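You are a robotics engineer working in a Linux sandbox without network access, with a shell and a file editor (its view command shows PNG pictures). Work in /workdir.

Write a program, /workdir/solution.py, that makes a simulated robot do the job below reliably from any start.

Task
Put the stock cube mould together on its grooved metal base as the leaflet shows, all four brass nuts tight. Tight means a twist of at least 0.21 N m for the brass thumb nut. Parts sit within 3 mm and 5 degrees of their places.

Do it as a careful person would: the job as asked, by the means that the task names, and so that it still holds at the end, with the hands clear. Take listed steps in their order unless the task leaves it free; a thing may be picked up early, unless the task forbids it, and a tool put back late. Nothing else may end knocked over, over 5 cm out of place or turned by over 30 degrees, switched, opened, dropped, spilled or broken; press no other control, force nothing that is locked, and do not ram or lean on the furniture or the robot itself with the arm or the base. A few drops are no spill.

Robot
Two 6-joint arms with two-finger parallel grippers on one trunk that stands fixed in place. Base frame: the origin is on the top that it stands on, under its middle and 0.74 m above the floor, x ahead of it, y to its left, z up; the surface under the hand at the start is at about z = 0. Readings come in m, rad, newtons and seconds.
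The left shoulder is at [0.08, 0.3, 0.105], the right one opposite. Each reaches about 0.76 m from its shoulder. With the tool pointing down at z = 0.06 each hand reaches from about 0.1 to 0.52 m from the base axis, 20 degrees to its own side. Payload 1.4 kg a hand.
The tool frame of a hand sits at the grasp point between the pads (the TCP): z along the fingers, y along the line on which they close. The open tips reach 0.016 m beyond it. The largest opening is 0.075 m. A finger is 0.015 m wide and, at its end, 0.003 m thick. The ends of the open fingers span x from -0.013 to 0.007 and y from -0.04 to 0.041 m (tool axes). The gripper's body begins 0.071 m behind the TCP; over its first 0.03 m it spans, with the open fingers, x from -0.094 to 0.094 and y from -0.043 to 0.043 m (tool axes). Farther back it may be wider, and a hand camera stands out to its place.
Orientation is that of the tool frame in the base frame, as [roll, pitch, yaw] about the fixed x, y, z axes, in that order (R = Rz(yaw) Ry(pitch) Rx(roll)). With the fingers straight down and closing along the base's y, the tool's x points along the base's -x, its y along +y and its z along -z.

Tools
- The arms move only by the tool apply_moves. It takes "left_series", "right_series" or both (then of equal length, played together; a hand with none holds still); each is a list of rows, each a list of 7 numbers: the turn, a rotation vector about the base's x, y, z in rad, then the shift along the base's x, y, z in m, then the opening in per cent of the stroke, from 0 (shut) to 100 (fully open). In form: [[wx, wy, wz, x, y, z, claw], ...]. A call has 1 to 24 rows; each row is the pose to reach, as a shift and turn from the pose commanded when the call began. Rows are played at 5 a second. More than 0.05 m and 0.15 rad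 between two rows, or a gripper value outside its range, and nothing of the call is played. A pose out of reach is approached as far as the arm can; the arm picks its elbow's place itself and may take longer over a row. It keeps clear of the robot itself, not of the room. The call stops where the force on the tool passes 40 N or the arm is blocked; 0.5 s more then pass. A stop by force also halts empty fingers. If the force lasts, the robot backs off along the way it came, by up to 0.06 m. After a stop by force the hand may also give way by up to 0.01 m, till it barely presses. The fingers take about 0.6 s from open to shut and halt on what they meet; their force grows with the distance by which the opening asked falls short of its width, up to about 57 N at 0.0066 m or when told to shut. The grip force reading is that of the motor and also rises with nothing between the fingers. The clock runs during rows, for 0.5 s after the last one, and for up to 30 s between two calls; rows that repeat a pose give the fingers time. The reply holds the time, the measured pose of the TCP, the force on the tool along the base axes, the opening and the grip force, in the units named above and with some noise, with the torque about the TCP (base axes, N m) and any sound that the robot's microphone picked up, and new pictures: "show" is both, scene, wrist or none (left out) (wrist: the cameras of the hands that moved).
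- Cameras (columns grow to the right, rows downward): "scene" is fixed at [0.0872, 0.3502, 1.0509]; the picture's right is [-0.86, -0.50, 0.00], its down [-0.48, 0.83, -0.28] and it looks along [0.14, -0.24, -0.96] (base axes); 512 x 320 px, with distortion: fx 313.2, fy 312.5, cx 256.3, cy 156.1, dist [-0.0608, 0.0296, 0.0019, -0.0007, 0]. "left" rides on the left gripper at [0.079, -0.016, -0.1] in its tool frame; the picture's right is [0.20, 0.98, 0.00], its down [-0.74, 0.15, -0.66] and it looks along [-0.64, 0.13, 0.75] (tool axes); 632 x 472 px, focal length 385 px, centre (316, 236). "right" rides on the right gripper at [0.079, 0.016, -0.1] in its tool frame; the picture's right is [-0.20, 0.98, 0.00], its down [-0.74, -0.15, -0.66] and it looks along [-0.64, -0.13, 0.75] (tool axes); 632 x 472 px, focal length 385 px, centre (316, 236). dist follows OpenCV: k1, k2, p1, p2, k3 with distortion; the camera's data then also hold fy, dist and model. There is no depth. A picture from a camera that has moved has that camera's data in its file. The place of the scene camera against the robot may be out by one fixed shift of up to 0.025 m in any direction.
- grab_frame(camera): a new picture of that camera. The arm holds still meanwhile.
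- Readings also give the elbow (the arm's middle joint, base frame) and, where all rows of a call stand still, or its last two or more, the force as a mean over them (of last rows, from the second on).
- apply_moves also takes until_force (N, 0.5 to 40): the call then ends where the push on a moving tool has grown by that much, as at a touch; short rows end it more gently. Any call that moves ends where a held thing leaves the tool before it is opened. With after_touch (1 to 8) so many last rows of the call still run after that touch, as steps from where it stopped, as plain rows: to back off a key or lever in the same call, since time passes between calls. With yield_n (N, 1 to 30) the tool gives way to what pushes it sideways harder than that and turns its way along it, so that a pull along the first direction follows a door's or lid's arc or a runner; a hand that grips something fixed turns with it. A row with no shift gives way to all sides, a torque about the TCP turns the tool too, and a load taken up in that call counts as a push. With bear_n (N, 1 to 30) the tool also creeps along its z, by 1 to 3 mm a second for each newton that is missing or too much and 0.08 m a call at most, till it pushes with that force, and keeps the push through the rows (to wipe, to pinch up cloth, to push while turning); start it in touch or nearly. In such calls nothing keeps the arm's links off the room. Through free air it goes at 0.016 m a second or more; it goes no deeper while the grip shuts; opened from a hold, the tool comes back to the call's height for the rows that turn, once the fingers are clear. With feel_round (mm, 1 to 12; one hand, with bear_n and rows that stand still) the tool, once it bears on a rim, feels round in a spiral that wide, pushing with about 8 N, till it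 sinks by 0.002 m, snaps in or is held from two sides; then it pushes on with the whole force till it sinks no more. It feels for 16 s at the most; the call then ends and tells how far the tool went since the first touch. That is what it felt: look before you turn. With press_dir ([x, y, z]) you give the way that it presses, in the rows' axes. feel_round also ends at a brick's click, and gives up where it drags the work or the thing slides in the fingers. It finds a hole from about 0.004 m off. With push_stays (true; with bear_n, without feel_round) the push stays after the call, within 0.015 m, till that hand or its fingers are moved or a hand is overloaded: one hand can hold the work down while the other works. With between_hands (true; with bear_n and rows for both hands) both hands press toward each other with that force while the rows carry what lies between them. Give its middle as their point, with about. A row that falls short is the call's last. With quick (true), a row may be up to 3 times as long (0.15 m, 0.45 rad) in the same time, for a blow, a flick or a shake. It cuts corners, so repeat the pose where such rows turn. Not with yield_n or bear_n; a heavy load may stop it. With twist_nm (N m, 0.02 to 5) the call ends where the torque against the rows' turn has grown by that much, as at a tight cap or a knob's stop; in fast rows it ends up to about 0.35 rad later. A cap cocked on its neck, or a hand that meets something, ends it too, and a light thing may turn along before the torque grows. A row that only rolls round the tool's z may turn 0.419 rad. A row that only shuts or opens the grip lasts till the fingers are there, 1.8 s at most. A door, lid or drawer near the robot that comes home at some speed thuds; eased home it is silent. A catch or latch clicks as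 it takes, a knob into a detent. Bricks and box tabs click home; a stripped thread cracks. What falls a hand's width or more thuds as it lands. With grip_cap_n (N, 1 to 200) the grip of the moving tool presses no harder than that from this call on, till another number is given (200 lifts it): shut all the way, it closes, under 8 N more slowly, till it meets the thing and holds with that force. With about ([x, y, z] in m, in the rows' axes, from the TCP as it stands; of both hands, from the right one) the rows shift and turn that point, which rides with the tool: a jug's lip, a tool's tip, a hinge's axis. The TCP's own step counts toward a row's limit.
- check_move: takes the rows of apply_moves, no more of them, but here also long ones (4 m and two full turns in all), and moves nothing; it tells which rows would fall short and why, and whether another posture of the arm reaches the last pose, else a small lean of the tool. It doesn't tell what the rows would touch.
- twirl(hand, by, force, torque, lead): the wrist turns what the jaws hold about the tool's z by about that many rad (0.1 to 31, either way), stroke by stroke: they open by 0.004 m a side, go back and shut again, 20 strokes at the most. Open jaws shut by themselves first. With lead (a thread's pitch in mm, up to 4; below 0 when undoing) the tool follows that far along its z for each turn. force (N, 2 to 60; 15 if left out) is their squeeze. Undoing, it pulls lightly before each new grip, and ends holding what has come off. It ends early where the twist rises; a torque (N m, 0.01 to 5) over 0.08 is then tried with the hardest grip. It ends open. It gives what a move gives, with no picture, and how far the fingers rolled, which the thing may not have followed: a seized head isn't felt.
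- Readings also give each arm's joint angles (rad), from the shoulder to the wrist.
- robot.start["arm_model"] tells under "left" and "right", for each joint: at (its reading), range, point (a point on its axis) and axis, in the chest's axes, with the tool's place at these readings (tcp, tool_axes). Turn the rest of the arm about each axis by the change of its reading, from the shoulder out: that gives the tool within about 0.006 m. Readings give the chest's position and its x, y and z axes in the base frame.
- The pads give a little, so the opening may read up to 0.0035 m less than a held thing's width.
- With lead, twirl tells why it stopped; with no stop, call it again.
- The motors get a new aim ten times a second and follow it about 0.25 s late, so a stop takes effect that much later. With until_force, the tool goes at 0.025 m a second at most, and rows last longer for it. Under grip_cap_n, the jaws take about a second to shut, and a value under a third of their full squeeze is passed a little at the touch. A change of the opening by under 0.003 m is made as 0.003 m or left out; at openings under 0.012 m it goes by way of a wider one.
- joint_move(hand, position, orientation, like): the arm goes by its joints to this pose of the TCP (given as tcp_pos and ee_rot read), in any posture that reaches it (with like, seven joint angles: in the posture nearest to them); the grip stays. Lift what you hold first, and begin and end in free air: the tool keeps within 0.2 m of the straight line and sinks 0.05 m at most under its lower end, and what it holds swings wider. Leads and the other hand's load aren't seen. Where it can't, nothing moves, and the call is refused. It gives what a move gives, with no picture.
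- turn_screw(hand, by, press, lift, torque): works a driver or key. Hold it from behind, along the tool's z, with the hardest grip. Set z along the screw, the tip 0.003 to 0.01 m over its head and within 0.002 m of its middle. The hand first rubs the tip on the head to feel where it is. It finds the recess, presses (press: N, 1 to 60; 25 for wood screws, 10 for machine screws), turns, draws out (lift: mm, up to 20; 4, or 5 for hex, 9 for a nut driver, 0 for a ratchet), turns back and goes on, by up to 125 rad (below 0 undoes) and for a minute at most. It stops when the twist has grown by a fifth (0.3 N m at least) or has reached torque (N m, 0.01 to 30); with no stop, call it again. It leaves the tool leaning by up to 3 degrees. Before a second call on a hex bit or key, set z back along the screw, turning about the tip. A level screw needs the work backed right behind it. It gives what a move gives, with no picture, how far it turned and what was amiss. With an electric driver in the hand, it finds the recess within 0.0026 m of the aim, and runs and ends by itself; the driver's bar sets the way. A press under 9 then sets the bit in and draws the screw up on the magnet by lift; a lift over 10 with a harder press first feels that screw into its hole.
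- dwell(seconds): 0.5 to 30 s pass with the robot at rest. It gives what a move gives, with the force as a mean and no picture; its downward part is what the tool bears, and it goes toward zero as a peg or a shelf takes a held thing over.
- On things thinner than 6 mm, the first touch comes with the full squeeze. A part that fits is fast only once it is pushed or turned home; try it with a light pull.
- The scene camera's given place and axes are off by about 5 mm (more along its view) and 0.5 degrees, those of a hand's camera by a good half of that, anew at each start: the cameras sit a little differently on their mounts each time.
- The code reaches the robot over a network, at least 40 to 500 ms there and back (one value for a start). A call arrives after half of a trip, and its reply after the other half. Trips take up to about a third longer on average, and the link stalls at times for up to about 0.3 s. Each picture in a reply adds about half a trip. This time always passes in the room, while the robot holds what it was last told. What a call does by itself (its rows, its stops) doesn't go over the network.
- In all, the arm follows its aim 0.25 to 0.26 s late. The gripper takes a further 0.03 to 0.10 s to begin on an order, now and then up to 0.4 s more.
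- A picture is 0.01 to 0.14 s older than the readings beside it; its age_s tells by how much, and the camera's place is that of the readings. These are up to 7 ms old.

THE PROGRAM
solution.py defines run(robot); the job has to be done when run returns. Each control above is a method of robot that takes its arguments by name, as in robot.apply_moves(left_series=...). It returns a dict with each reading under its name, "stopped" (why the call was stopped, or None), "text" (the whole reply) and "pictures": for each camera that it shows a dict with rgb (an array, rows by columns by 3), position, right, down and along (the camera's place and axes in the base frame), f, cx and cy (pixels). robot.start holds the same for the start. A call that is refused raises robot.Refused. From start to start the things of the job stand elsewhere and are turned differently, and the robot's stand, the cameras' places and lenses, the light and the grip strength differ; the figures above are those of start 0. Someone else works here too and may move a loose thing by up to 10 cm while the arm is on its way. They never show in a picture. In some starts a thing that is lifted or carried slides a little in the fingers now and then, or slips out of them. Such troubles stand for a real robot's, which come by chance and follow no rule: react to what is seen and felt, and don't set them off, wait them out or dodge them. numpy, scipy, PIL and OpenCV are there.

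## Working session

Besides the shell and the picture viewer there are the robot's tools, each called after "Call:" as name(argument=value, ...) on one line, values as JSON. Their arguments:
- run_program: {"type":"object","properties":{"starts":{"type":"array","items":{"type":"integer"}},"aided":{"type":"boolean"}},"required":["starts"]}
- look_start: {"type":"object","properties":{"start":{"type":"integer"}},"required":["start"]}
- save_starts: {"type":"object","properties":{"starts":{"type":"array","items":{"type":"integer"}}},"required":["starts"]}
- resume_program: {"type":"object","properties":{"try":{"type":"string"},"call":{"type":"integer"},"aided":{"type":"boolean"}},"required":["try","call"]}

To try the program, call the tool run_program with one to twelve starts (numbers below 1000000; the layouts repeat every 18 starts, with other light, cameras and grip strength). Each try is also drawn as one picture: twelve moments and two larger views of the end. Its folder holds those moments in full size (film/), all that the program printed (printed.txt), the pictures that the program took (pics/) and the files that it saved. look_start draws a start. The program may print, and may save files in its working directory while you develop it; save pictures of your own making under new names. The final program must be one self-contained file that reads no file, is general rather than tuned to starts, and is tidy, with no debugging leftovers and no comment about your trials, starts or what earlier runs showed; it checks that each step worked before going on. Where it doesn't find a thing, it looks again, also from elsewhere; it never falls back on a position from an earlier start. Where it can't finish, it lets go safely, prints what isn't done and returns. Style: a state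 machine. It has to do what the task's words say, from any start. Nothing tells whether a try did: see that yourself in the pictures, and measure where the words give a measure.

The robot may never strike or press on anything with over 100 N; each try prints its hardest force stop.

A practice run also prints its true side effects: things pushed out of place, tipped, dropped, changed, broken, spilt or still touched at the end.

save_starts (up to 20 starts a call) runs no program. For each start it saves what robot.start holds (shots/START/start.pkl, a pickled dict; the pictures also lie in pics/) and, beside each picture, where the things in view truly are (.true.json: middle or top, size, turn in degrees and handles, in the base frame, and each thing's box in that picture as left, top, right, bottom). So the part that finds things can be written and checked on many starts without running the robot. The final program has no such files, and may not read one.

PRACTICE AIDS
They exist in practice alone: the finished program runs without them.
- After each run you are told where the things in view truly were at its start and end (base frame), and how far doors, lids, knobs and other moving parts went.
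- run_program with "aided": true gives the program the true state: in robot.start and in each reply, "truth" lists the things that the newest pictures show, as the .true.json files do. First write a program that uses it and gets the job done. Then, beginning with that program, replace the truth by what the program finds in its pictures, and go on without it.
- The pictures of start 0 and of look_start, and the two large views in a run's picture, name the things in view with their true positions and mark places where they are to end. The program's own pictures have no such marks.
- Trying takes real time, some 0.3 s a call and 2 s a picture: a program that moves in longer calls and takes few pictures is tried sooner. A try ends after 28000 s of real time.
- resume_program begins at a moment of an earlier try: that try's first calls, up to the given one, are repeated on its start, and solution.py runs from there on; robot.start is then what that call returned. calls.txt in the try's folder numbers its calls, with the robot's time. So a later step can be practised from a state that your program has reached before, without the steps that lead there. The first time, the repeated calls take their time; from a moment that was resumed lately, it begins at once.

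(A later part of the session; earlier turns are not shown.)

Call:
run_program(starts=[108,109,113,114,110,112,122,111,115,119,121,123], aided=true)

```text
start 108: the program ran to its end; ended at 1132 s after 568 calls; force stops 0; side effects: none; picture: runs/025_start108/film.png
truly, at the start (base frame, m): mould base middle [0.371, 0.114, 0.039], turned -95.0 degrees; long slat middle [0.19, 0.41, 0.025], turned -126.0 degrees; long slat middle [0.214, 0.392, 0.025], turned -126.0 degrees; long slat middle [0.238, 0.375, 0.025], turned -126.0 degrees; long slat middle [0.263, 0.357, 0.025], turned -126.0 degrees; cross slat middle [0.451, 0.484, 0.021], turned 2.0 degrees; cross slat middle [0.452, 0.452, 0.021], turned 2.0 degrees; cross slat middle [0.454, 0.421, 0.021], turned 2.0 degrees; cross slat middle [0.455, 0.389, 0.021], turned 2.0 degrees; cross slat middle [0.456, 0.357, 0.021], turned 2.0 degrees; cross slat middle [0.457, 0.325, 0.021], turned 2.0 degrees; mould lid middle [0.409, -0.16, 0.018], turned -89.0 degrees; clamp bar middle [0.272, -0.346, 0.006], turned -10.0 degrees; clamp bar middle [0.157, -0.202, 0.006], turned -84.0 degrees; brass thumb nut middle [0.281, -0.148, 0.008], turned -86.0 degrees; brass thumb nut middle [0.169, 0.068, 0.008], turned -43.0 degrees
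truly, at the end (base frame, m): mould base middle [0.371, 0.114, 0.039], turned -95.0 degrees; long slat middle [0.272, 0.326, 0.022], turned 179.0 degrees; long slat middle [0.336, 0.298, 0.011], turned 142.0 degrees; cross slat middle [0.489, 0.199, 0.018], turned -47.0 degrees; cross slat middle [0.439, 0.199, 0.027], turned -9.0 degrees; cross slat middle [0.435, 0.152, 0.034], turned -8.0 degrees; cross slat middle [0.453, 0.28, 0.006], turned 12.0 degrees; mould lid middle [0.361, 0.11, 0.063], turned -96.0 degrees; clamp bar middle [0.272, -0.346, 0.006], turned -10.0 degrees; clamp bar middle [0.157, -0.202, 0.006], turned -84.0 degrees; brass thumb nut middle [0.508, 0.071, 0.008], turned -82.0 degrees; brass thumb nut middle [0.281, -0.148, 0.008], turned -86.0 degrees; brass thumb nut middle [0.226, 0.021, 0.008], turned 176.0 degrees; handle post middle [0.193, -0.59, 0.056], turned -90.0 degrees; thumb knob middle [0.133, -0.59, 0.023], turned -90.0 degrees; slat holder middle [0.226, 0.384, 0.008], turned -126.0 degrees
0 slats
carry: a held thing left the tool
carry: a held thing left the tool
carry: a held thing left the tool
carry: a held thing left the tool
consider: no way was found to bring a long slat to its place
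consider: no way was found to bring a long slat to its place
consider: no way was found to bring a long slat to its place
consider: no way was found to bring a long slat to its place
consider: no way was found to bring a long slat to its place
ABANDON long slat
carry: a held thing left the tool
carry: a held thing left the tool
carry: a held thing left the tool
carry: a held thing left the tool
carry: a held thing left the tool
carry: a held thing left the tool
pick: the fingers didn't close on the cross slat as they should
pick: the fingers didn't close on the cross slat as they should
ABANDON cross slat
fit: the lid doesn't go home
fit: right arm: row 13 (row 13: joint 4 at its end (1 is at the shoulder); short by 0.011 m and 0.017 rad)
recover: right arm: row 1 (row 1: joint 4 at its end (1 is at the shoulder); short by 0.005 m and 0.017 rad)
recover: right arm: row 1 (row 1: joint 4 at its end (1 is at the shoulder); short by 0.005 m and 0.017 rad)
recover: right arm: row 1 (row 1: joint 4 at its end (1 is at the shoulder); short by 0.005 m and 0.017 rad)
recover: right arm: row 1 (row 1: joint 4 at its end (1 is at the shoulder); short by 0.005 m and 0.017 rad)
recover: right arm: row 1 (row 1: joint 4 at its end (1 is at the shoulder); short by 0.006 m and 0.017 rad)
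ABANDON lid
give_up: right arm: row 1 (row 1: joint 4 at its end (1 is at the shoulder); short by 0.006 m and 0.017 rad)
set_down: right arm: stopped in row 6 (right hand): the force on the tool changed by as much as was asked; the commanded pose now lies on the row's line, as far along as the tool got
Not done: 1 x lid not in place, 2 x bar not in place, 4 x nut not in place, 4 x nut not tight

start 109: the program ran to its end; ended at 822 s after 290 calls; force stops 0; side effects: none; picture: runs/025_start109/film.png
truly, at the start (base frame, m): mould base middle [0.273, 0.11, 0.039], turned -80.0 degrees; long slat middle [0.253, 0.41, 0.025], turned -97.0 degrees; long slat middle [0.283, 0.406, 0.025], turned -97.0 degrees; long slat middle [0.313, 0.402, 0.025], turned -97.0 degrees; long slat middle [0.343, 0.398, 0.025], turned -97.0 degrees; cross slat middle [0.495, 0.466, 0.021], turned -10.0 degrees; cross slat middle [0.49, 0.434, 0.021], turned -10.0 degrees; cross slat middle [0.484, 0.403, 0.021], turned -10.0 degrees; cross slat middle [0.478, 0.372, 0.021], turned -10.0 degrees; cross slat middle [0.472, 0.341, 0.021], turned -10.0 degrees; cross slat middle [0.466, 0.309, 0.021], turned -10.0 degrees; mould lid middle [0.448, -0.138, 0.018], turned -88.0 degrees; clamp bar middle [0.303, -0.173, 0.006], turned -68.0 degrees; clamp bar middle [0.2, -0.197, 0.006], turned 87.0 degrees; brass thumb nut middle [0.428, 0.1, 0.008], turned 48.0 degrees; brass thumb nut middle [0.494, 0.019, 0.008], turned -141.0 degrees
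truly, at the end (base frame, m): mould base middle [0.273, 0.11, 0.039], turned -80.0 degrees; long slat middle [0.258, 0.409, 0.025], turned -97.0 degrees; long slat middle [0.227, 0.102, 0.03], turned 100.0 degrees; long slat middle [0.258, 0.107, 0.03], turned 100.0 degrees; long slat middle [0.288, 0.113, 0.03], turned 100.0 degrees; cross slat middle [0.495, 0.466, 0.021], turned -10.0 degrees; cross slat middle [0.49, 0.434, 0.021], turned -10.0 degrees; cross slat middle [0.484, 0.403, 0.021], turned -10.0 degrees; cross slat middle [0.478, 0.372, 0.021], turned -10.0 degrees; cross slat middle [0.472, 0.341, 0.021], turned -10.0 degrees; cross slat middle [0.466, 0.309, 0.021], turned -10.0 degrees; mould lid middle [0.448, -0.138, 0.018], turned -88.0 degrees; clamp bar middle [0.303, -0.173, 0.006], turned -68.0 degrees; clamp bar middle [0.2, -0.197, 0.006], turned 87.0 degrees; brass thumb nut middle [0.428, 0.1, 0.008], turned 48.0 degrees; brass thumb nut middle [0.494, 0.019, 0.008], turned -141.0 degrees
1 slats
carry: a held thing left the tool
carry: a held thing left the tool
pick: the long slat isn't where it was
carry: a held thing left the tool
pick: the long slat isn't where it was
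pick: the long slat isn't where it was
pick: the long slat isn't where it was
pick: the long slat isn't where it was
pick: the long slat isn't where it was
pick: the long slat isn't where it was
pick: the long slat isn't where it was
ABANDON long slat
Not done: 1 x long slat not in place, 6 x cross slat not in place, 1 x lid not in place, 2 x bar not in place, 4 x nut not in place, 4 x nut not tight

start 113: the program ran to its end; ended at 1360 s after 561 calls; force stops 3, the hardest at 47 N; side effects: none; picture: runs/025_start113/film.png
truly, at the start (base frame, m): mould base middle [0.326, 0.222, 0.039], turned -88.0 degrees; long slat middle [0.202, 0.47, 0.025], turned -66.0 degrees; long slat middle [0.229, 0.482, 0.025], turned -66.0 degrees; long slat middle [0.257, 0.494, 0.025], turned -66.0 degrees; long slat middle [0.284, 0.506, 0.025], turned -66.0 degrees; cross slat middle [0.445, 0.574, 0.021], turned 15.0 degrees; cross slat middle [0.453, 0.543, 0.021], turned 15.0 degrees; cross slat middle [0.461, 0.512, 0.021], turned 15.0 degrees; cross slat middle [0.47, 0.482, 0.021], turned 15.0 degrees; cross slat middle [0.478, 0.451, 0.021], turned 15.0 degrees; cross slat middle [0.487, 0.42, 0.021], turned 15.0 degrees; mould lid middle [0.456, -0.008, 0.018], turned -90.0 degrees; clamp bar middle [0.351, -0.047, 0.006], turned -89.0 degrees; clamp bar middle [0.208, -0.026, 0.006], turned 166.0 degrees; brass thumb nut middle [0.226, 0.044, 0.008], turned -119.0 degrees; brass thumb nut middle [0.107, 0.153, 0.008], turned -117.0 degrees
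truly, at the end (base frame, m): mould base middle [0.344, 0.214, 0.039], turned -103.0 degrees; long slat middle [0.345, 0.322, 0.023], turned 108.0 degrees; long slat middle [0.401, 0.2, 0.026], turned 77.0 degrees; long slat middle [0.253, 0.357, 0.003], turned 9.0 degrees; long slat middle [0.301, 0.225, 0.03], turned -103.0 degrees; cross slat middle [0.466, 0.34, 0.003], turned 6.0 degrees; cross slat middle [0.443, 0.346, 0.008], turned -38.0 degrees; cross slat middle [0.482, 0.281, 0.017], turned -23.0 degrees; cross slat middle [0.351, 0.161, 0.041], turned 5.0 degrees; cross slat middle [0.28, 0.071, 0.014], turned 74.0 degrees; cross slat middle [0.399, 0.223, 0.034], turned -1.0 degrees; mould lid middle [0.456, -0.009, 0.018], turned -89.0 degrees; clamp bar middle [0.351, -0.047, 0.006], turned -89.0 degrees; clamp bar middle [0.208, -0.026, 0.006], turned 166.0 degrees; brass thumb nut middle [0.227, 0.045, 0.008], turned -120.0 degrees; brass thumb nut middle [0.107, 0.153, 0.008], turned -117.0 degrees
5 slats
carry: a held thing left the tool
carry: a held thing left the tool
carry: a held thing left the tool
carry: a held thing left the tool
pick: the fingers didn't close on the long slat as they should
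pick: left arm: stopped in row 3 (left hand): the force on the tool passed its limit at 43 N (the readings are from after the stop); the commanded pose is now the measured one
pick: left arm: stopped in row 2 (left hand): the force on the tool passed its limit at 46 N (the readings are from after the stop); the commanded pose is now the measured one
pick: the long slat isn't where it was
pick: the long slat isn't where it was
pick: left arm: stopped in row 2 (left hand): the force on the tool passed its limit at 47 N (the readings are from after the stop); the commanded pose is now the measured one
ABANDON long slat
carry: a held thing left the tool
carry: a held thing left the tool
carry: a held thing left the tool
carry: a held thing left the tool
carry: a held thing left the tool
pick: left arm: stopped in row 3 (left hand): the arm was blocked (forearm on something outside); the commanded pose is now the measured one
pick: the cross slat isn't where it was
ABANDON cross slat
carry: a held thing left the tool
carry: the base isn't where it was
search: a base is still missing
search: a base is still missing
search: a base is still missing
search: a base is still missing
search: a base is still missing
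ABANDON cross slat
set_down: right arm: stopped in row 3 (right hand): the force on the tool changed by as much as was asked; the commanded pose now lies on the row's line, as far along as the tool got
Not done: 1 x cross slat not in place, 1 x lid not in place, 2 x bar not in place, 4 x nut not in place, 4 x nut not tight

start 114: the program ran to its end; ended at 1803 s after 754 calls; force stops 3, the hardest at 84 N; side effects: cm lid is still touched; picture: runs/025_start114/film.png
truly, at the start (base frame, m): mould base middle [0.388, -0.183, 0.039], turned -89.0 degrees; long slat middle [0.138, -0.01, 0.025], turned -106.0 degrees; long slat middle [0.167, -0.018, 0.025], turned -106.0 degrees; long slat middle [0.196, -0.027, 0.025], turned -106.0 degrees; long slat middle [0.225, -0.035, 0.025], turned -106.0 degrees; cross slat middle [0.447, 0.17, 0.021], turned 5.0 degrees; cross slat middle [0.449, 0.139, 0.021], turned 5.0 degrees; cross slat middle [0.452, 0.107, 0.021], turned 5.0 degrees; cross slat middle [0.455, 0.075, 0.021], turned 5.0 degrees; cross slat middle [0.458, 0.044, 0.021], turned 5.0 degrees; cross slat middle [0.461, 0.012, 0.021], turned 5.0 degrees; mould lid middle [0.453, -0.435, 0.018], turned -90.0 degrees; clamp bar middle [0.338, -0.435, 0.006], turned -94.0 degrees; clamp bar middle [0.288, -0.452, 0.006], turned -92.0 degrees; brass thumb nut middle [0.232, -0.182, 0.008], turned -122.0 degrees; brass thumb nut middle [0.226, -0.435, 0.008], turned -44.0 degrees
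truly, at the end (base frame, m): mould base middle [0.387, -0.183, 0.039], turned -89.0 degrees; long slat middle [0.343, -0.183, 0.03], turned -89.0 degrees; long slat middle [0.411, -0.182, 0.023], turned -89.0 degrees; long slat middle [0.433, -0.182, 0.03], turned -89.0 degrees; long slat middle [0.224, -0.034, 0.025], turned -106.0 degrees; cross slat middle [0.295, -0.155, 0.028], turned -144.0 degrees; cross slat middle [0.42, -0.232, 0.048], turned 7.0 degrees; cross slat middle [0.468, -0.035, 0.008], turned 21.0 degrees; cross slat middle [0.475, -0.041, 0.003], turned -13.0 degrees; cross slat middle [0.537, -0.135, 0.046], turned -172.0 degrees; mould lid middle [0.389, -0.183, 0.069], turned -89.0 degrees; clamp bar middle [0.338, -0.435, 0.006], turned -94.0 degrees; clamp bar middle [0.288, -0.452, 0.006], turned -92.0 degrees; brass thumb nut middle [0.231, -0.182, 0.008], turned -121.0 degrees; brass thumb nut middle [0.226, -0.435, 0.008], turned -44.0 degrees; brass thumb nut middle [0.146, -0.505, 0.008], turned -79.0 degrees
6 slats
carry: a held thing left the tool
carry: a held thing left the tool
pick: the long slat isn't where it was
carry: a held thing left the tool
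carry: a held thing left the tool
pick: right arm: stopped in row 1 (right hand): the force on the tool passed its limit at 42 N (the readings are from after the stop); the commanded pose is now the measured one
pick: right arm: stopped in row 1 (right hand): the force on the tool passed its limit at 43 N (the readings are from after the stop); the commanded pose is now the measured one
pick: the fingers didn't close on the long slat as they should
pick: the long slat isn't where it was
consider: no way was found to bring a long slat to its place
consider: no way was found to bring a long slat to its place
consider: no way was found to bring a long slat to its place
ABANDON long slat
carry: a held thing left the tool
carry: a held thing left the tool
carry: a held thing left the tool
pick: the cross slat isn't where it was
pick: right arm: stopped in row 8 (right hand): the force on the tool passed its limit at 84 N (the readings are from after the stop); the commanded pose is now the measured one
carry: a held thing left the tool
ABANDON cross slat
carry: a held thing left the tool
carry: a held thing left the tool
pick: the fingers didn't close on the cross slat as they should
pick: the cross slat isn't where it was
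fit: the cross slat doesn't go home
consider: no way was found to bring a cross slat to its place
consider: no way was found to bring a cross slat to its place
consider: no way was found to bring a cross slat to its place
consider: no way was found to bring a cross slat to its place
consider: no way was found to bring a cross slat to its place
consider: no way was found to bring a cross slat to its place
consider: no way was found to bring a cross slat to its place
ABANDON cross slat
fit: the lid doesn't go home
fit: the lid doesn't go home
stopped by dev

start 110: the program ran to its end; ended at 1414 s after 679 calls; force stops 0; side effects: cm lid is still touched; picture: runs/025_start110/film.png
truly, at the start (base frame, m): mould base middle [0.382, 0.056, 0.039], turned -89.0 degrees; long slat middle [0.234, 0.298, 0.025], turned -80.0 degrees; long slat middle [0.264, 0.304, 0.025], turned -80.0 degrees; long slat middle [0.293, 0.309, 0.025], turned -80.0 degrees; long slat middle [0.323, 0.314, 0.025], turned -80.0 degrees; cross slat middle [0.476, 0.392, 0.021], turned 5.0 degrees; cross slat middle [0.479, 0.361, 0.021], turned 5.0 degrees; cross slat middle [0.482, 0.329, 0.021], turned 5.0 degrees; cross slat middle [0.484, 0.297, 0.021], turned 5.0 degrees; cross slat middle [0.487, 0.266, 0.021], turned 5.0 degrees; cross slat middle [0.489, 0.234, 0.021], turned 5.0 degrees; mould lid middle [0.444, -0.179, 0.018], turned -92.0 degrees; clamp bar middle [0.346, -0.185, 0.006], turned -90.0 degrees; clamp bar middle [0.305, -0.371, 0.006], turned 3.0 degrees; brass thumb nut middle [0.235, -0.019, 0.008], turned -177.0 degrees; brass thumb nut middle [0.29, -0.096, 0.008], turned -164.0 degrees
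truly, at the end (base frame, m): mould base middle [0.382, 0.056, 0.039], turned -89.0 degrees; long slat middle [0.338, 0.055, 0.03], turned -89.0 degrees; long slat middle [0.367, 0.055, 0.03], turned -89.0 degrees; long slat middle [0.428, 0.056, 0.03], turned -89.0 degrees; long slat middle [0.397, 0.055, 0.03], turned -89.0 degrees; cross slat middle [0.595, 0.333, 0.012], turned -3.0 degrees; cross slat middle [0.478, 0.36, 0.021], turned 5.0 degrees; cross slat middle [0.382, -0.019, 0.051], turned 1.0 degrees; cross slat middle [0.489, 0.021, 0.019], turned 0.0 degrees; cross slat middle [0.383, -0.02, 0.034], turned 0.0 degrees; cross slat middle [0.495, 0.233, 0.026], turned 5.0 degrees; mould lid middle [0.164, 0.087, 0.065], turned -59.0 degrees; clamp bar middle [0.346, -0.185, 0.006], turned -90.0 degrees; clamp bar middle [0.305, -0.371, 0.006], turned 3.0 degrees; brass thumb nut middle [0.235, -0.019, 0.008], turned -177.0 degrees; brass thumb nut middle [0.29, -0.096, 0.008], turned -164.0 degrees
2 cross
carry: a held thing left the tool
carry: a held thing left the tool
carry: a held thing left the tool
carry: a held thing left the tool
carry: a held thing left the tool
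fit: the cross slat doesn't go home
inspect: the cross slat isn't where it was
ABANDON cross slat
carry: a held thing left the tool
carry: a held thing left the tool
carry: the lid isn't where it was
fit: the lid doesn't go home
fit: the lid doesn't go home
fit: the lid doesn't go home
stopped by dev

start 112: the program ran to its end; ended at 1229 s after 628 calls; force stops 1, the hardest at 40 N; side effects: none; picture: runs/025_start112/film.png
truly, at the start (base frame, m): mould base middle [0.381, -0.075, 0.039], turned -96.0 degrees; long slat middle [0.21, 0.207, 0.025], turned -103.0 degrees; long slat middle [0.239, 0.2, 0.025], turned -103.0 degrees; long slat middle [0.268, 0.194, 0.025], turned -103.0 degrees; long slat middle [0.297, 0.187, 0.025], turned -103.0 degrees; cross slat middle [0.434, 0.276, 0.021], turned 4.0 degrees; cross slat middle [0.436, 0.244, 0.021], turned 4.0 degrees; cross slat middle [0.438, 0.213, 0.021], turned 4.0 degrees; cross slat middle [0.44, 0.181, 0.021], turned 4.0 degrees; cross slat middle [0.442, 0.149, 0.021], turned 4.0 degrees; cross slat middle [0.444, 0.117, 0.021], turned 4.0 degrees; mould lid middle [0.436, -0.331, 0.018], turned -75.0 degrees; clamp bar middle [0.237, -0.338, 0.006], turned -87.0 degrees; clamp bar middle [0.3, -0.368, 0.006], turned -85.0 degrees; brass thumb nut middle [0.168, -0.183, 0.008], turned 141.0 degrees; brass thumb nut middle [0.097, -0.433, 0.008], turned 80.0 degrees
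truly, at the end (base frame, m): mould base middle [0.381, -0.074, 0.039], turned -96.0 degrees; long slat middle [0.344, -0.066, 0.023], turned -94.0 degrees; long slat middle [0.366, -0.073, 0.03], turned -95.0 degrees; long slat middle [0.426, -0.078, 0.03], turned -95.0 degrees; long slat middle [0.396, -0.076, 0.03], turned -95.0 degrees; cross slat middle [0.483, 0.046, 0.003], turned -3.0 degrees; cross slat middle [0.492, -0.059, 0.02], turned -31.0 degrees; cross slat middle [0.436, -0.149, 0.023], turned 85.0 degrees; cross slat middle [0.237, 0.203, 0.021], turned -103.0 degrees; cross slat middle [0.493, 0.016, 0.022], turned 32.0 degrees; cross slat middle [0.406, -0.13, 0.048], turned -2.0 degrees; mould lid middle [0.261, -0.029, 0.061], turned 144.0 degrees; clamp bar middle [0.237, -0.338, 0.006], turned -87.0 degrees; clamp bar middle [0.3, -0.368, 0.006], turned -85.0 degrees; brass thumb nut middle [0.168, -0.183, 0.008], turned 141.0 degrees; brass thumb nut middle [0.097, -0.433, 0.008], turned 80.0 degrees
4 cross
carry: a held thing left the tool
carry: a held thing left the tool
carry: a held thing left the tool
carry: a held thing left the tool
carry: a held thing left the tool
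inspect: the cross slat isn't where it was
ABANDON cross slat
carry: a held thing left the tool
carry: a held thing left the tool
fit: the lid doesn't go home
fit: the lid isn't where it was
fit: the lid isn't where it was
fit: the base isn't where it was
search: a base is still missing
ABANDON lid
give_up: right arm: stopped in row 18 (right hand): the force on the tool passed its limit at 40 N (the readings are from after the stop); the commanded pose is now the measured one
set_down: right arm: stopped in row 2 (right hand): the force on the tool changed by as much as was asked; the commanded pose now lies on the row's line, as far along as the tool got
Not done: 1 x lid not in place, 2 x bar not in place, 4 x nut not in place, 4 x nut not tight

start 122: the program ran to its end; ended at 1407 s after 707 calls; force stops 0; side effects: cm lid is still touched; picture: runs/025_start122/film.png
truly, at the start (base frame, m): mould base middle [0.302, 0.179, 0.039], turned 10.0 degrees; long slat middle [0.213, 0.473, 0.025], turned -103.0 degrees; long slat middle [0.242, 0.466, 0.025], turned -103.0 degrees; long slat middle [0.271, 0.459, 0.025], turned -103.0 degrees; long slat middle [0.3, 0.452, 0.025], turned -103.0 degrees; cross slat middle [0.451, 0.506, 0.021], turned 0.0 degrees; cross slat middle [0.452, 0.474, 0.021], turned 0.0 degrees; cross slat middle [0.452, 0.442, 0.021], turned 0.0 degrees; cross slat middle [0.452, 0.41, 0.021], turned 0.0 degrees; cross slat middle [0.452, 0.378, 0.021], turned 0.0 degrees; cross slat middle [0.452, 0.347, 0.021], turned 0.0 degrees; mould lid middle [0.403, -0.104, 0.018], turned -95.0 degrees; clamp bar middle [0.291, -0.058, 0.006], turned -85.0 degrees; clamp bar middle [0.203, -0.053, 0.006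], turned -90.0 degrees; brass thumb nut middle [0.14, 0.145, 0.008], turned -6.0 degrees; brass thumb nut middle [0.116, 0.025, 0.008], turned -105.0 degrees
truly, at the end (base frame, m): mould base middle [0.302, 0.179, 0.039], turned 10.0 degrees; long slat middle [0.309, 0.136, 0.03], turned -170.0 degrees; cross slat middle [0.418, 0.261, 0.017], turned -37.0 degrees; cross slat middle [0.452, 0.409, 0.021], turned 0.0 degrees; cross slat middle [0.264, 0.224, 0.05], turned 101.0 degrees; mould lid middle [0.302, 0.182, 0.068], turned 10.0 degrees; brass thumb nut middle [0.14, 0.145, 0.008], turned -6.0 degrees; brass thumb nut middle [0.116, 0.025, 0.008], turned -105.0 degrees; handle post middle [0.143, -0.54, 0.056], turned -90.0 degrees; thumb knob middle [0.083, -0.54, 0.023], turned -90.0 degrees; peg board middle [0.113, -0.54, 0.015], turned -90.0 degrees; sesame oil cruet middle [0.073, -0.622, 0.044], turned -90.0 degrees; pepper shaker middle [0.146, -0.622, 0.038], turned -90.0 degrees; salt shaker middle [0.073, -0.695, 0.038], turned -90.0 degrees; rice vinegar cruet middle [0.146, -0.695, 0.044], turned -90.0 degrees; slat holder middle [0.256, 0.463, 0.008], turned -103.0 degrees
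14 cross
carry: a held thing left the tool
carry: a held thing left the tool
carry: a held thing left the tool
carry: a held thing left the tool
carry: a held thing left the tool
carry: a held thing left the tool
fit: the cross slat doesn't go home
inspect: the cross slat isn't where it was
pick: the cross slat isn't where it was
ABANDON cross slat
carry: a held thing left the tool
fit: the lid doesn't go home
fit: the lid doesn't go home
fit: the lid doesn't go home
stopped by dev

start 111: the program ran to its end; ended at 1221 s after 416 calls; force stops 0; side effects: none; picture: runs/025_start111/film.png
truly, at the start (base frame, m): mould base middle [0.374, 0.001, 0.039], turned 97.0 degrees; long slat middle [0.216, 0.298, 0.025], turned -105.0 degrees; long slat middle [0.245, 0.291, 0.025], turned -105.0 degrees; long slat middle [0.274, 0.283, 0.025], turned -105.0 degrees; long slat middle [0.303, 0.275, 0.025], turned -105.0 degrees; cross slat middle [0.429, 0.376, 0.021], turned 24.0 degrees; cross slat middle [0.442, 0.346, 0.021], turned 24.0 degrees; cross slat middle [0.455, 0.317, 0.021], turned 24.0 degrees; cross slat middle [0.468, 0.288, 0.021], turned 24.0 degrees; cross slat middle [0.48, 0.259, 0.021], turned 24.0 degrees; cross slat middle [0.493, 0.23, 0.021], turned 24.0 degrees; mould lid middle [0.44, -0.253, 0.018], turned -88.0 degrees; clamp bar middle [0.177, 0.07, 0.006], turned -130.0 degrees; clamp bar middle [0.305, -0.466, 0.006], turned 58.0 degrees; brass thumb nut middle [0.215, -0.159, 0.008], turned -175.0 degrees; brass thumb nut middle [0.175, -0.229, 0.008], turned -100.0 degrees
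truly, at the end (base frame, m): mould base middle [0.374, 0.001, 0.039], turned 97.0 degrees; long slat middle [0.216, 0.298, 0.025], turned -105.0 degrees; long slat middle [0.245, 0.291, 0.025], turned -105.0 degrees; long slat middle [0.274, 0.283, 0.025], turned -105.0 degrees; cross slat middle [0.442, 0.346, 0.021], turned 24.0 degrees; cross slat middle [0.455, 0.317, 0.021], turned 24.0 degrees; cross slat middle [0.468, 0.288, 0.021], turned 24.0 degrees; cross slat middle [0.48, 0.259, 0.021], turned 24.0 degrees; cross slat middle [0.493, 0.23, 0.021], turned 24.0 degrees; mould lid middle [0.374, 0.0, 0.038], turned 97.0 degrees; clamp bar middle [0.366, 0.061, 0.039], turned -173.0 degrees; clamp bar middle [0.382, -0.058, 0.039], turned -173.0 degrees; brass thumb nut middle [0.198, 0.027, 0.008], turned -139.0 degrees; brass thumb nut middle [0.239, -0.062, 0.008], turned 50.0 degrees; brass thumb nut middle [0.287, 0.051, 0.081], turned -46.0 degrees; brass thumb nut middle [0.302, -0.068, 0.081], turned 21.0 degrees
3 rest
carry: a held thing left the tool
carry: right arm: row 19 (row 19: joint 4 at its end (1 is at the shoulder); short by 0.011 m and 0.052 rad)
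carry: a held thing left the tool
carry: a held thing left the tool
carry: a held thing left the tool
carry: right arm: stopped in row 4 (right hand): the held thing left the tool; the commanded pose is now the measured one
carry: a held thing left the tool
carry: a held thing left the tool
carry: the nut isn't where it was
consider: no way was found to bring a nut to its place
consider: no way was found to bring a nut to its place
consider: no way was found to bring a nut to its place
consider: no way was found to bring a nut to its place
consider: no way was found to bring a nut to its place
ABANDON nut
Not done: 2 x nut not in place, 4 x nut not tight

start 115: the program ran to its end; ended at 529 s after 236 calls; force stops 0; side effects: none; picture: runs/025_start115/film.png
truly, at the start (base frame, m): mould base middle [0.39, -0.193, 0.039], turned -97.0 degrees; long slat middle [0.16, 0.068, 0.025], turned -97.0 degrees; long slat middle [0.19, 0.065, 0.025], turned -97.0 degrees; long slat middle [0.22, 0.061, 0.025], turned -97.0 degrees; long slat middle [0.25, 0.058, 0.025], turned -97.0 degrees; cross slat middle [0.465, 0.166, 0.021], turned 17.0 degrees; cross slat middle [0.474, 0.136, 0.021], turned 17.0 degrees; cross slat middle [0.483, 0.105, 0.021], turned 17.0 degrees; cross slat middle [0.493, 0.075, 0.021], turned 17.0 degrees; cross slat middle [0.502, 0.045, 0.021], turned 17.0 degrees; mould lid middle [0.402, -0.46, 0.018], turned -81.0 degrees; clamp bar middle [0.154, -0.241, 0.006], turned -86.0 degrees; clamp bar middle [0.285, -0.441, 0.006], turned -90.0 degrees; brass thumb nut middle [0.224, -0.207, 0.008], turned 120.0 degrees; brass thumb nut middle [0.163, -0.44, 0.008], turned -103.0 degrees; brass thumb nut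 middle [0.118, -0.527, 0.008], turned 44.0 degrees
truly, at the end (base frame, m): mould base middle [0.39, -0.193, 0.039], turned -97.0 degrees; long slat middle [0.16, 0.068, 0.025], turned -97.0 degrees; long slat middle [0.19, 0.065, 0.025], turned -97.0 degrees; long slat middle [0.22, 0.061, 0.025], turned -97.0 degrees; long slat middle [0.25, 0.058, 0.025], turned -97.0 degrees; cross slat middle [0.465, 0.166, 0.021], turned 17.0 degrees; cross slat middle [0.474, 0.136, 0.021], turned 17.0 degrees; cross slat middle [0.483, 0.105, 0.021], turned 17.0 degrees; cross slat middle [0.493, 0.075, 0.021], turned 17.0 degrees; cross slat middle [0.502, 0.045, 0.021], turned 17.0 degrees; cross slat middle [0.511, 0.014, 0.021], turned 17.0 degrees; mould lid middle [0.39, -0.195, 0.038], turned -97.0 degrees; clamp bar middle [0.382, -0.253, 0.039], turned 173.0 degrees; clamp bar middle [0.375, 0.043, 0.012], turned -58.0 degrees; brass thumb nut middle [0.224, -0.207, 0.008], turned 120.0 degrees; brass thumb nut middle [0.118, -0.527, 0.008], turned 44.0 degrees
7 rest
carry: right arm: row 5 (row 5: joint 4 at its end (1 is at the shoulder); short by 0.005 m and 0.052 rad)
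carry: a held thing left the tool
carry: a held thing left the tool
hand_over: the left arm can't reach [0.1 0.1 0.2]
hand_over: the left arm can't reach [0.1 0.2 0.2]
hand_over: the left arm can't reach [0.1 0.2 0.2]
hand_over: the left arm can't reach [0.1 0.2 0.2]
hand_over: the left arm can't reach [0.2 0.2 0.2]
hand_over: the left arm can't reach [0.1 0.1 0.2]
hand_over: the left arm can't reach [0.1 0.2 0.2]
ABANDON bar
Not done: 1 x bar not in place, 4 x nut not in place, 4 x nut not tight

start 119: the program ran to its end; ended at 1563 s after 699 calls; force stops 12, the hardest at 49 N; side effects: none; picture: runs/025_start119/film.png
truly, at the start (base frame, m): mould base middle [0.386, 0.122, 0.039], turned -89.0 degrees; long slat middle [0.205, 0.352, 0.025], turned -74.0 degrees; long slat middle [0.234, 0.36, 0.025], turned -74.0 degrees; long slat middle [0.263, 0.368, 0.025], turned -74.0 degrees; long slat middle [0.291, 0.376, 0.025], turned -74.0 degrees; cross slat middle [0.439, 0.445, 0.021], turned 20.0 degrees; cross slat middle [0.45, 0.415, 0.021], turned 20.0 degrees; cross slat middle [0.461, 0.385, 0.021], turned 20.0 degrees; cross slat middle [0.472, 0.356, 0.021], turned 20.0 degrees; cross slat middle [0.483, 0.326, 0.021], turned 20.0 degrees; cross slat middle [0.494, 0.296, 0.021], turned 20.0 degrees; mould lid middle [0.448, -0.116, 0.018], turned -92.0 degrees; clamp bar middle [0.334, -0.145, 0.006], turned -93.0 degrees; clamp bar middle [0.246, -0.168, 0.006], turned -79.0 degrees; brass thumb nut middle [0.161, 0.18, 0.008], turned 160.0 degrees; brass thumb nut middle [0.233, 0.215, 0.008], turned -111.0 degrees
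truly, at the end (base frame, m): mould base middle [0.386, 0.122, 0.039], turned -89.0 degrees; long slat middle [0.205, 0.352, 0.025], turned -74.0 degrees; long slat middle [0.234, 0.36, 0.025], turned -74.0 degrees; long slat middle [0.263, 0.368, 0.025], turned -74.0 degrees; long slat middle [0.291, 0.376, 0.025], turned -74.0 degrees; cross slat middle [0.439, 0.445, 0.021], turned 20.0 degrees; cross slat middle [0.45, 0.415, 0.021], turned 20.0 degrees; cross slat middle [0.461, 0.385, 0.021], turned 20.0 degrees; cross slat middle [0.472, 0.356, 0.021], turned 20.0 degrees; cross slat middle [0.483, 0.326, 0.021], turned 20.0 degrees; cross slat middle [0.494, 0.296, 0.021], turned 20.0 degrees; mould lid middle [0.387, 0.122, 0.038], turned -89.0 degrees; clamp bar middle [0.386, 0.182, 0.039], turned -179.0 degrees; clamp bar middle [0.388, 0.062, 0.039], turned 1.0 degrees; brass thumb nut middle [0.308, 0.06, 0.081], turned 85.0 degrees; brass thumb nut middle [0.307, 0.155, 0.03], turned -161.0 degrees
 left arm: stopped in row 1 (left hand): the force on the tool passed its limit at 40 N (the readings are from after the stop); the commanded pose is now the measured one
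pick: left arm: stopped in row 2 (left hand): the force on the tool passed its limit at 44 N (the readings are from after the stop); the commanded pose is now the measured one
pick: right arm: stopped in row 2 (right hand): the force on the tool passed its limit at 40 N (the readings are from after the stop); the commanded pose is now the measured one
pick: left arm: stopped in row 1 (left hand): the force on the tool passed its limit at 42 N (the readings are from after the stop); the commanded pose is now the measured one
pick: right arm: stopped in row 2 (right hand): the force on the tool passed its limit at 43 N (the readings are from after the stop); the commanded pose is now the measured one
pick: left arm: stopped in row 2 (left hand): the force on the tool passed its limit at 48 N (the readings are from after the stop); the commanded pose is now the measured one
ABANDON nut
carry: a held thing left the tool
pick: right arm: stopped in row 2 (right hand): the force on the tool passed its limit at 44 N (the readings are from after the stop); the commanded pose is now the measured one
pick: left arm: stopped in row 2 (left hand): the force on the tool passed its limit at 49 N (the readings are from after the stop); the commanded pose is now the measured one
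pick: right arm: stopped in row 1 (right hand): the force on the tool passed its limit at 40 N (the readings are from after the stop); the commanded pose is now the measured one
pick: left arm: stopped in row 3 (left hand): the force on the tool passed its limit at 40 N (the readings are from after the stop); the commanded pose is now the measured one
pick: right arm: stopped in row 1 (right hand): the force on the tool passed its limit at 43 N (the readings are from after the stop); the commanded pose is now the measured one
pick: right arm: stopped in row 2 (right hand): the force on the tool passed its limit at 44 N (the readings are from after the stop); the commanded pose is now the measured one
ABANDON nut
carry: a held thing left the tool
carry: a held thing left the tool
carry: left arm: stopped in row 4 (left hand): the held thing left the tool; the commanded pose is now the measured one
fit: right arm: stopped in row 3 (right hand): the held thing left the tool; the commanded pose is now the measured one
stopped by dev

start 121: the program ran to its end; ended at 658 s after 214 calls; force stops 0; side effects: none; picture: runs/025_start121/film.png
truly, at the start (base frame, m): mould base middle [0.226, 0.073, 0.039], turned -4.0 degrees; long slat middle [0.183, 0.331, 0.025], turned -74.0 degrees; long slat middle [0.212, 0.339, 0.025], turned -74.0 degrees; long slat middle [0.24, 0.347, 0.025], turned -74.0 degrees; long slat middle [0.269, 0.355, 0.025], turned -74.0 degrees; cross slat middle [0.404, 0.383, 0.021], turned 3.0 degrees; cross slat middle [0.406, 0.351, 0.021], turned 3.0 degrees; cross slat middle [0.407, 0.319, 0.021], turned 3.0 degrees; cross slat middle [0.409, 0.287, 0.021], turned 3.0 degrees; cross slat middle [0.41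, 0.256, 0.021], turned 3.0 degrees; cross slat middle [0.412, 0.224, 0.021], turned 3.0 degrees; mould lid middle [0.401, -0.191, 0.018], turned -91.0 degrees; clamp bar middle [0.289, -0.193, 0.006], turned -92.0 degrees; clamp bar middle [0.204, -0.14, 0.006], turned -86.0 degrees; brass thumb nut middle [0.021, -0.178, 0.008], turned 179.0 degrees; brass thumb nut middle [0.454, -0.033, 0.008], turned 136.0 degrees
truly, at the end (base frame, m): mould base middle [0.226, 0.073, 0.039], turned -4.0 degrees; long slat middle [0.183, 0.331, 0.025], turned -74.0 degrees; long slat middle [0.212, 0.339, 0.025], turned -74.0 degrees; long slat middle [0.24, 0.347, 0.025], turned -74.0 degrees; long slat middle [0.269, 0.355, 0.025], turned -74.0 degrees; cross slat middle [0.406, 0.351, 0.021], turned 3.0 degrees; cross slat middle [0.407, 0.319, 0.021], turned 3.0 degrees; cross slat middle [0.409, 0.287, 0.021], turned 3.0 degrees; cross slat middle [0.41, 0.256, 0.021], turned 3.0 degrees; cross slat middle [0.412, 0.224, 0.021], turned 3.0 degrees; mould lid middle [0.401, -0.191, 0.018], turned -91.0 degrees; clamp bar middle [0.299, -0.194, 0.006], turned -100.0 degrees; clamp bar middle [0.169, -0.161, 0.006], turned -85.0 degrees; brass thumb nut middle [0.021, -0.178, 0.008], turned 179.0 degrees; brass thumb nut middle [0.147, -0.06, 0.013], turned -42.0 degrees; brass thumb nut middle [0.26, -0.105, 0.008], turned -93.0 degrees
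13 nuts
carry: a held thing left the tool
carry: a held thing left the tool
pick: the nut isn't where it was
carry: a held thing left the tool
carry: a held thing left the tool
inspect: the nut isn't where it was
carry: a held thing left the tool
ABANDON nut
Not done: 4 x nut not in place, 4 x nut not tight

start 123: the program ran to its end; ended at 576 s after 188 calls; force stops 0; side effects: none; picture: runs/025_start123/film.png
truly, at the start (base frame, m): mould base middle [0.368, 0.11, 0.039], turned -90.0 degrees; long slat middle [0.231, 0.359, 0.025], turned -74.0 degrees; long slat middle [0.26, 0.367, 0.025], turned -74.0 degrees; long slat middle [0.288, 0.376, 0.025], turned -74.0 degrees; long slat middle [0.317, 0.384, 0.025], turned -74.0 degrees; cross slat middle [0.46, 0.457, 0.021], turned 13.0 degrees; cross slat middle [0.467, 0.426, 0.021], turned 13.0 degrees; cross slat middle [0.474, 0.395, 0.021], turned 13.0 degrees; cross slat middle [0.481, 0.364, 0.021], turned 13.0 degrees; cross slat middle [0.488, 0.333, 0.021], turned 13.0 degrees; cross slat middle [0.495, 0.302, 0.021], turned 13.0 degrees; mould lid middle [0.461, -0.136, 0.018], turned 90.0 degrees; clamp bar middle [0.349, -0.125, 0.006], turned -92.0 degrees; clamp bar middle [0.302, -0.15, 0.006], turned -90.0 degrees; brass thumb nut middle [0.508, 0.089, 0.008], turned 10.0 degrees; brass thumb nut middle [0.243, -0.235, 0.008], turned -139.0 degrees
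truly, at the end (base frame, m): mould base middle [0.368, 0.11, 0.039], turned -90.0 degrees; long slat middle [0.231, 0.359, 0.025], turned -74.0 degrees; long slat middle [0.26, 0.367, 0.025], turned -74.0 degrees; long slat middle [0.288, 0.376, 0.025], turned -74.0 degrees; long slat middle [0.317, 0.384, 0.025], turned -74.0 degrees; cross slat middle [0.46, 0.457, 0.021], turned 13.0 degrees; cross slat middle [0.467, 0.426, 0.021], turned 13.0 degrees; cross slat middle [0.474, 0.395, 0.021], turned 13.0 degrees; cross slat middle [0.481, 0.364, 0.021], turned 13.0 degrees; cross slat middle [0.488, 0.333, 0.021], turned 13.0 degrees; cross slat middle [0.495, 0.302, 0.021], turned 13.0 degrees; mould lid middle [0.461, -0.136, 0.018], turned 90.0 degrees; clamp bar middle [0.349, -0.125, 0.006], turned -92.0 degrees; clamp bar middle [0.302, -0.15, 0.006], turned -90.0 degrees; brass thumb nut middle [0.52, 0.18, 0.014], turned 110.0 degrees; brass thumb nut middle [0.248, 0.085, 0.008], turned -62.0 degrees
15 nuts
carry: a held thing left the tool
carry: a held thing left the tool
carry: a held thing left the tool
pick: the nut isn't where it was
carry: a held thing left the tool
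carry: a held thing left the tool
carry: a held thing left the tool
ABANDON nut
Not done: 4 x nut not in place, 4 x nut not tight
```

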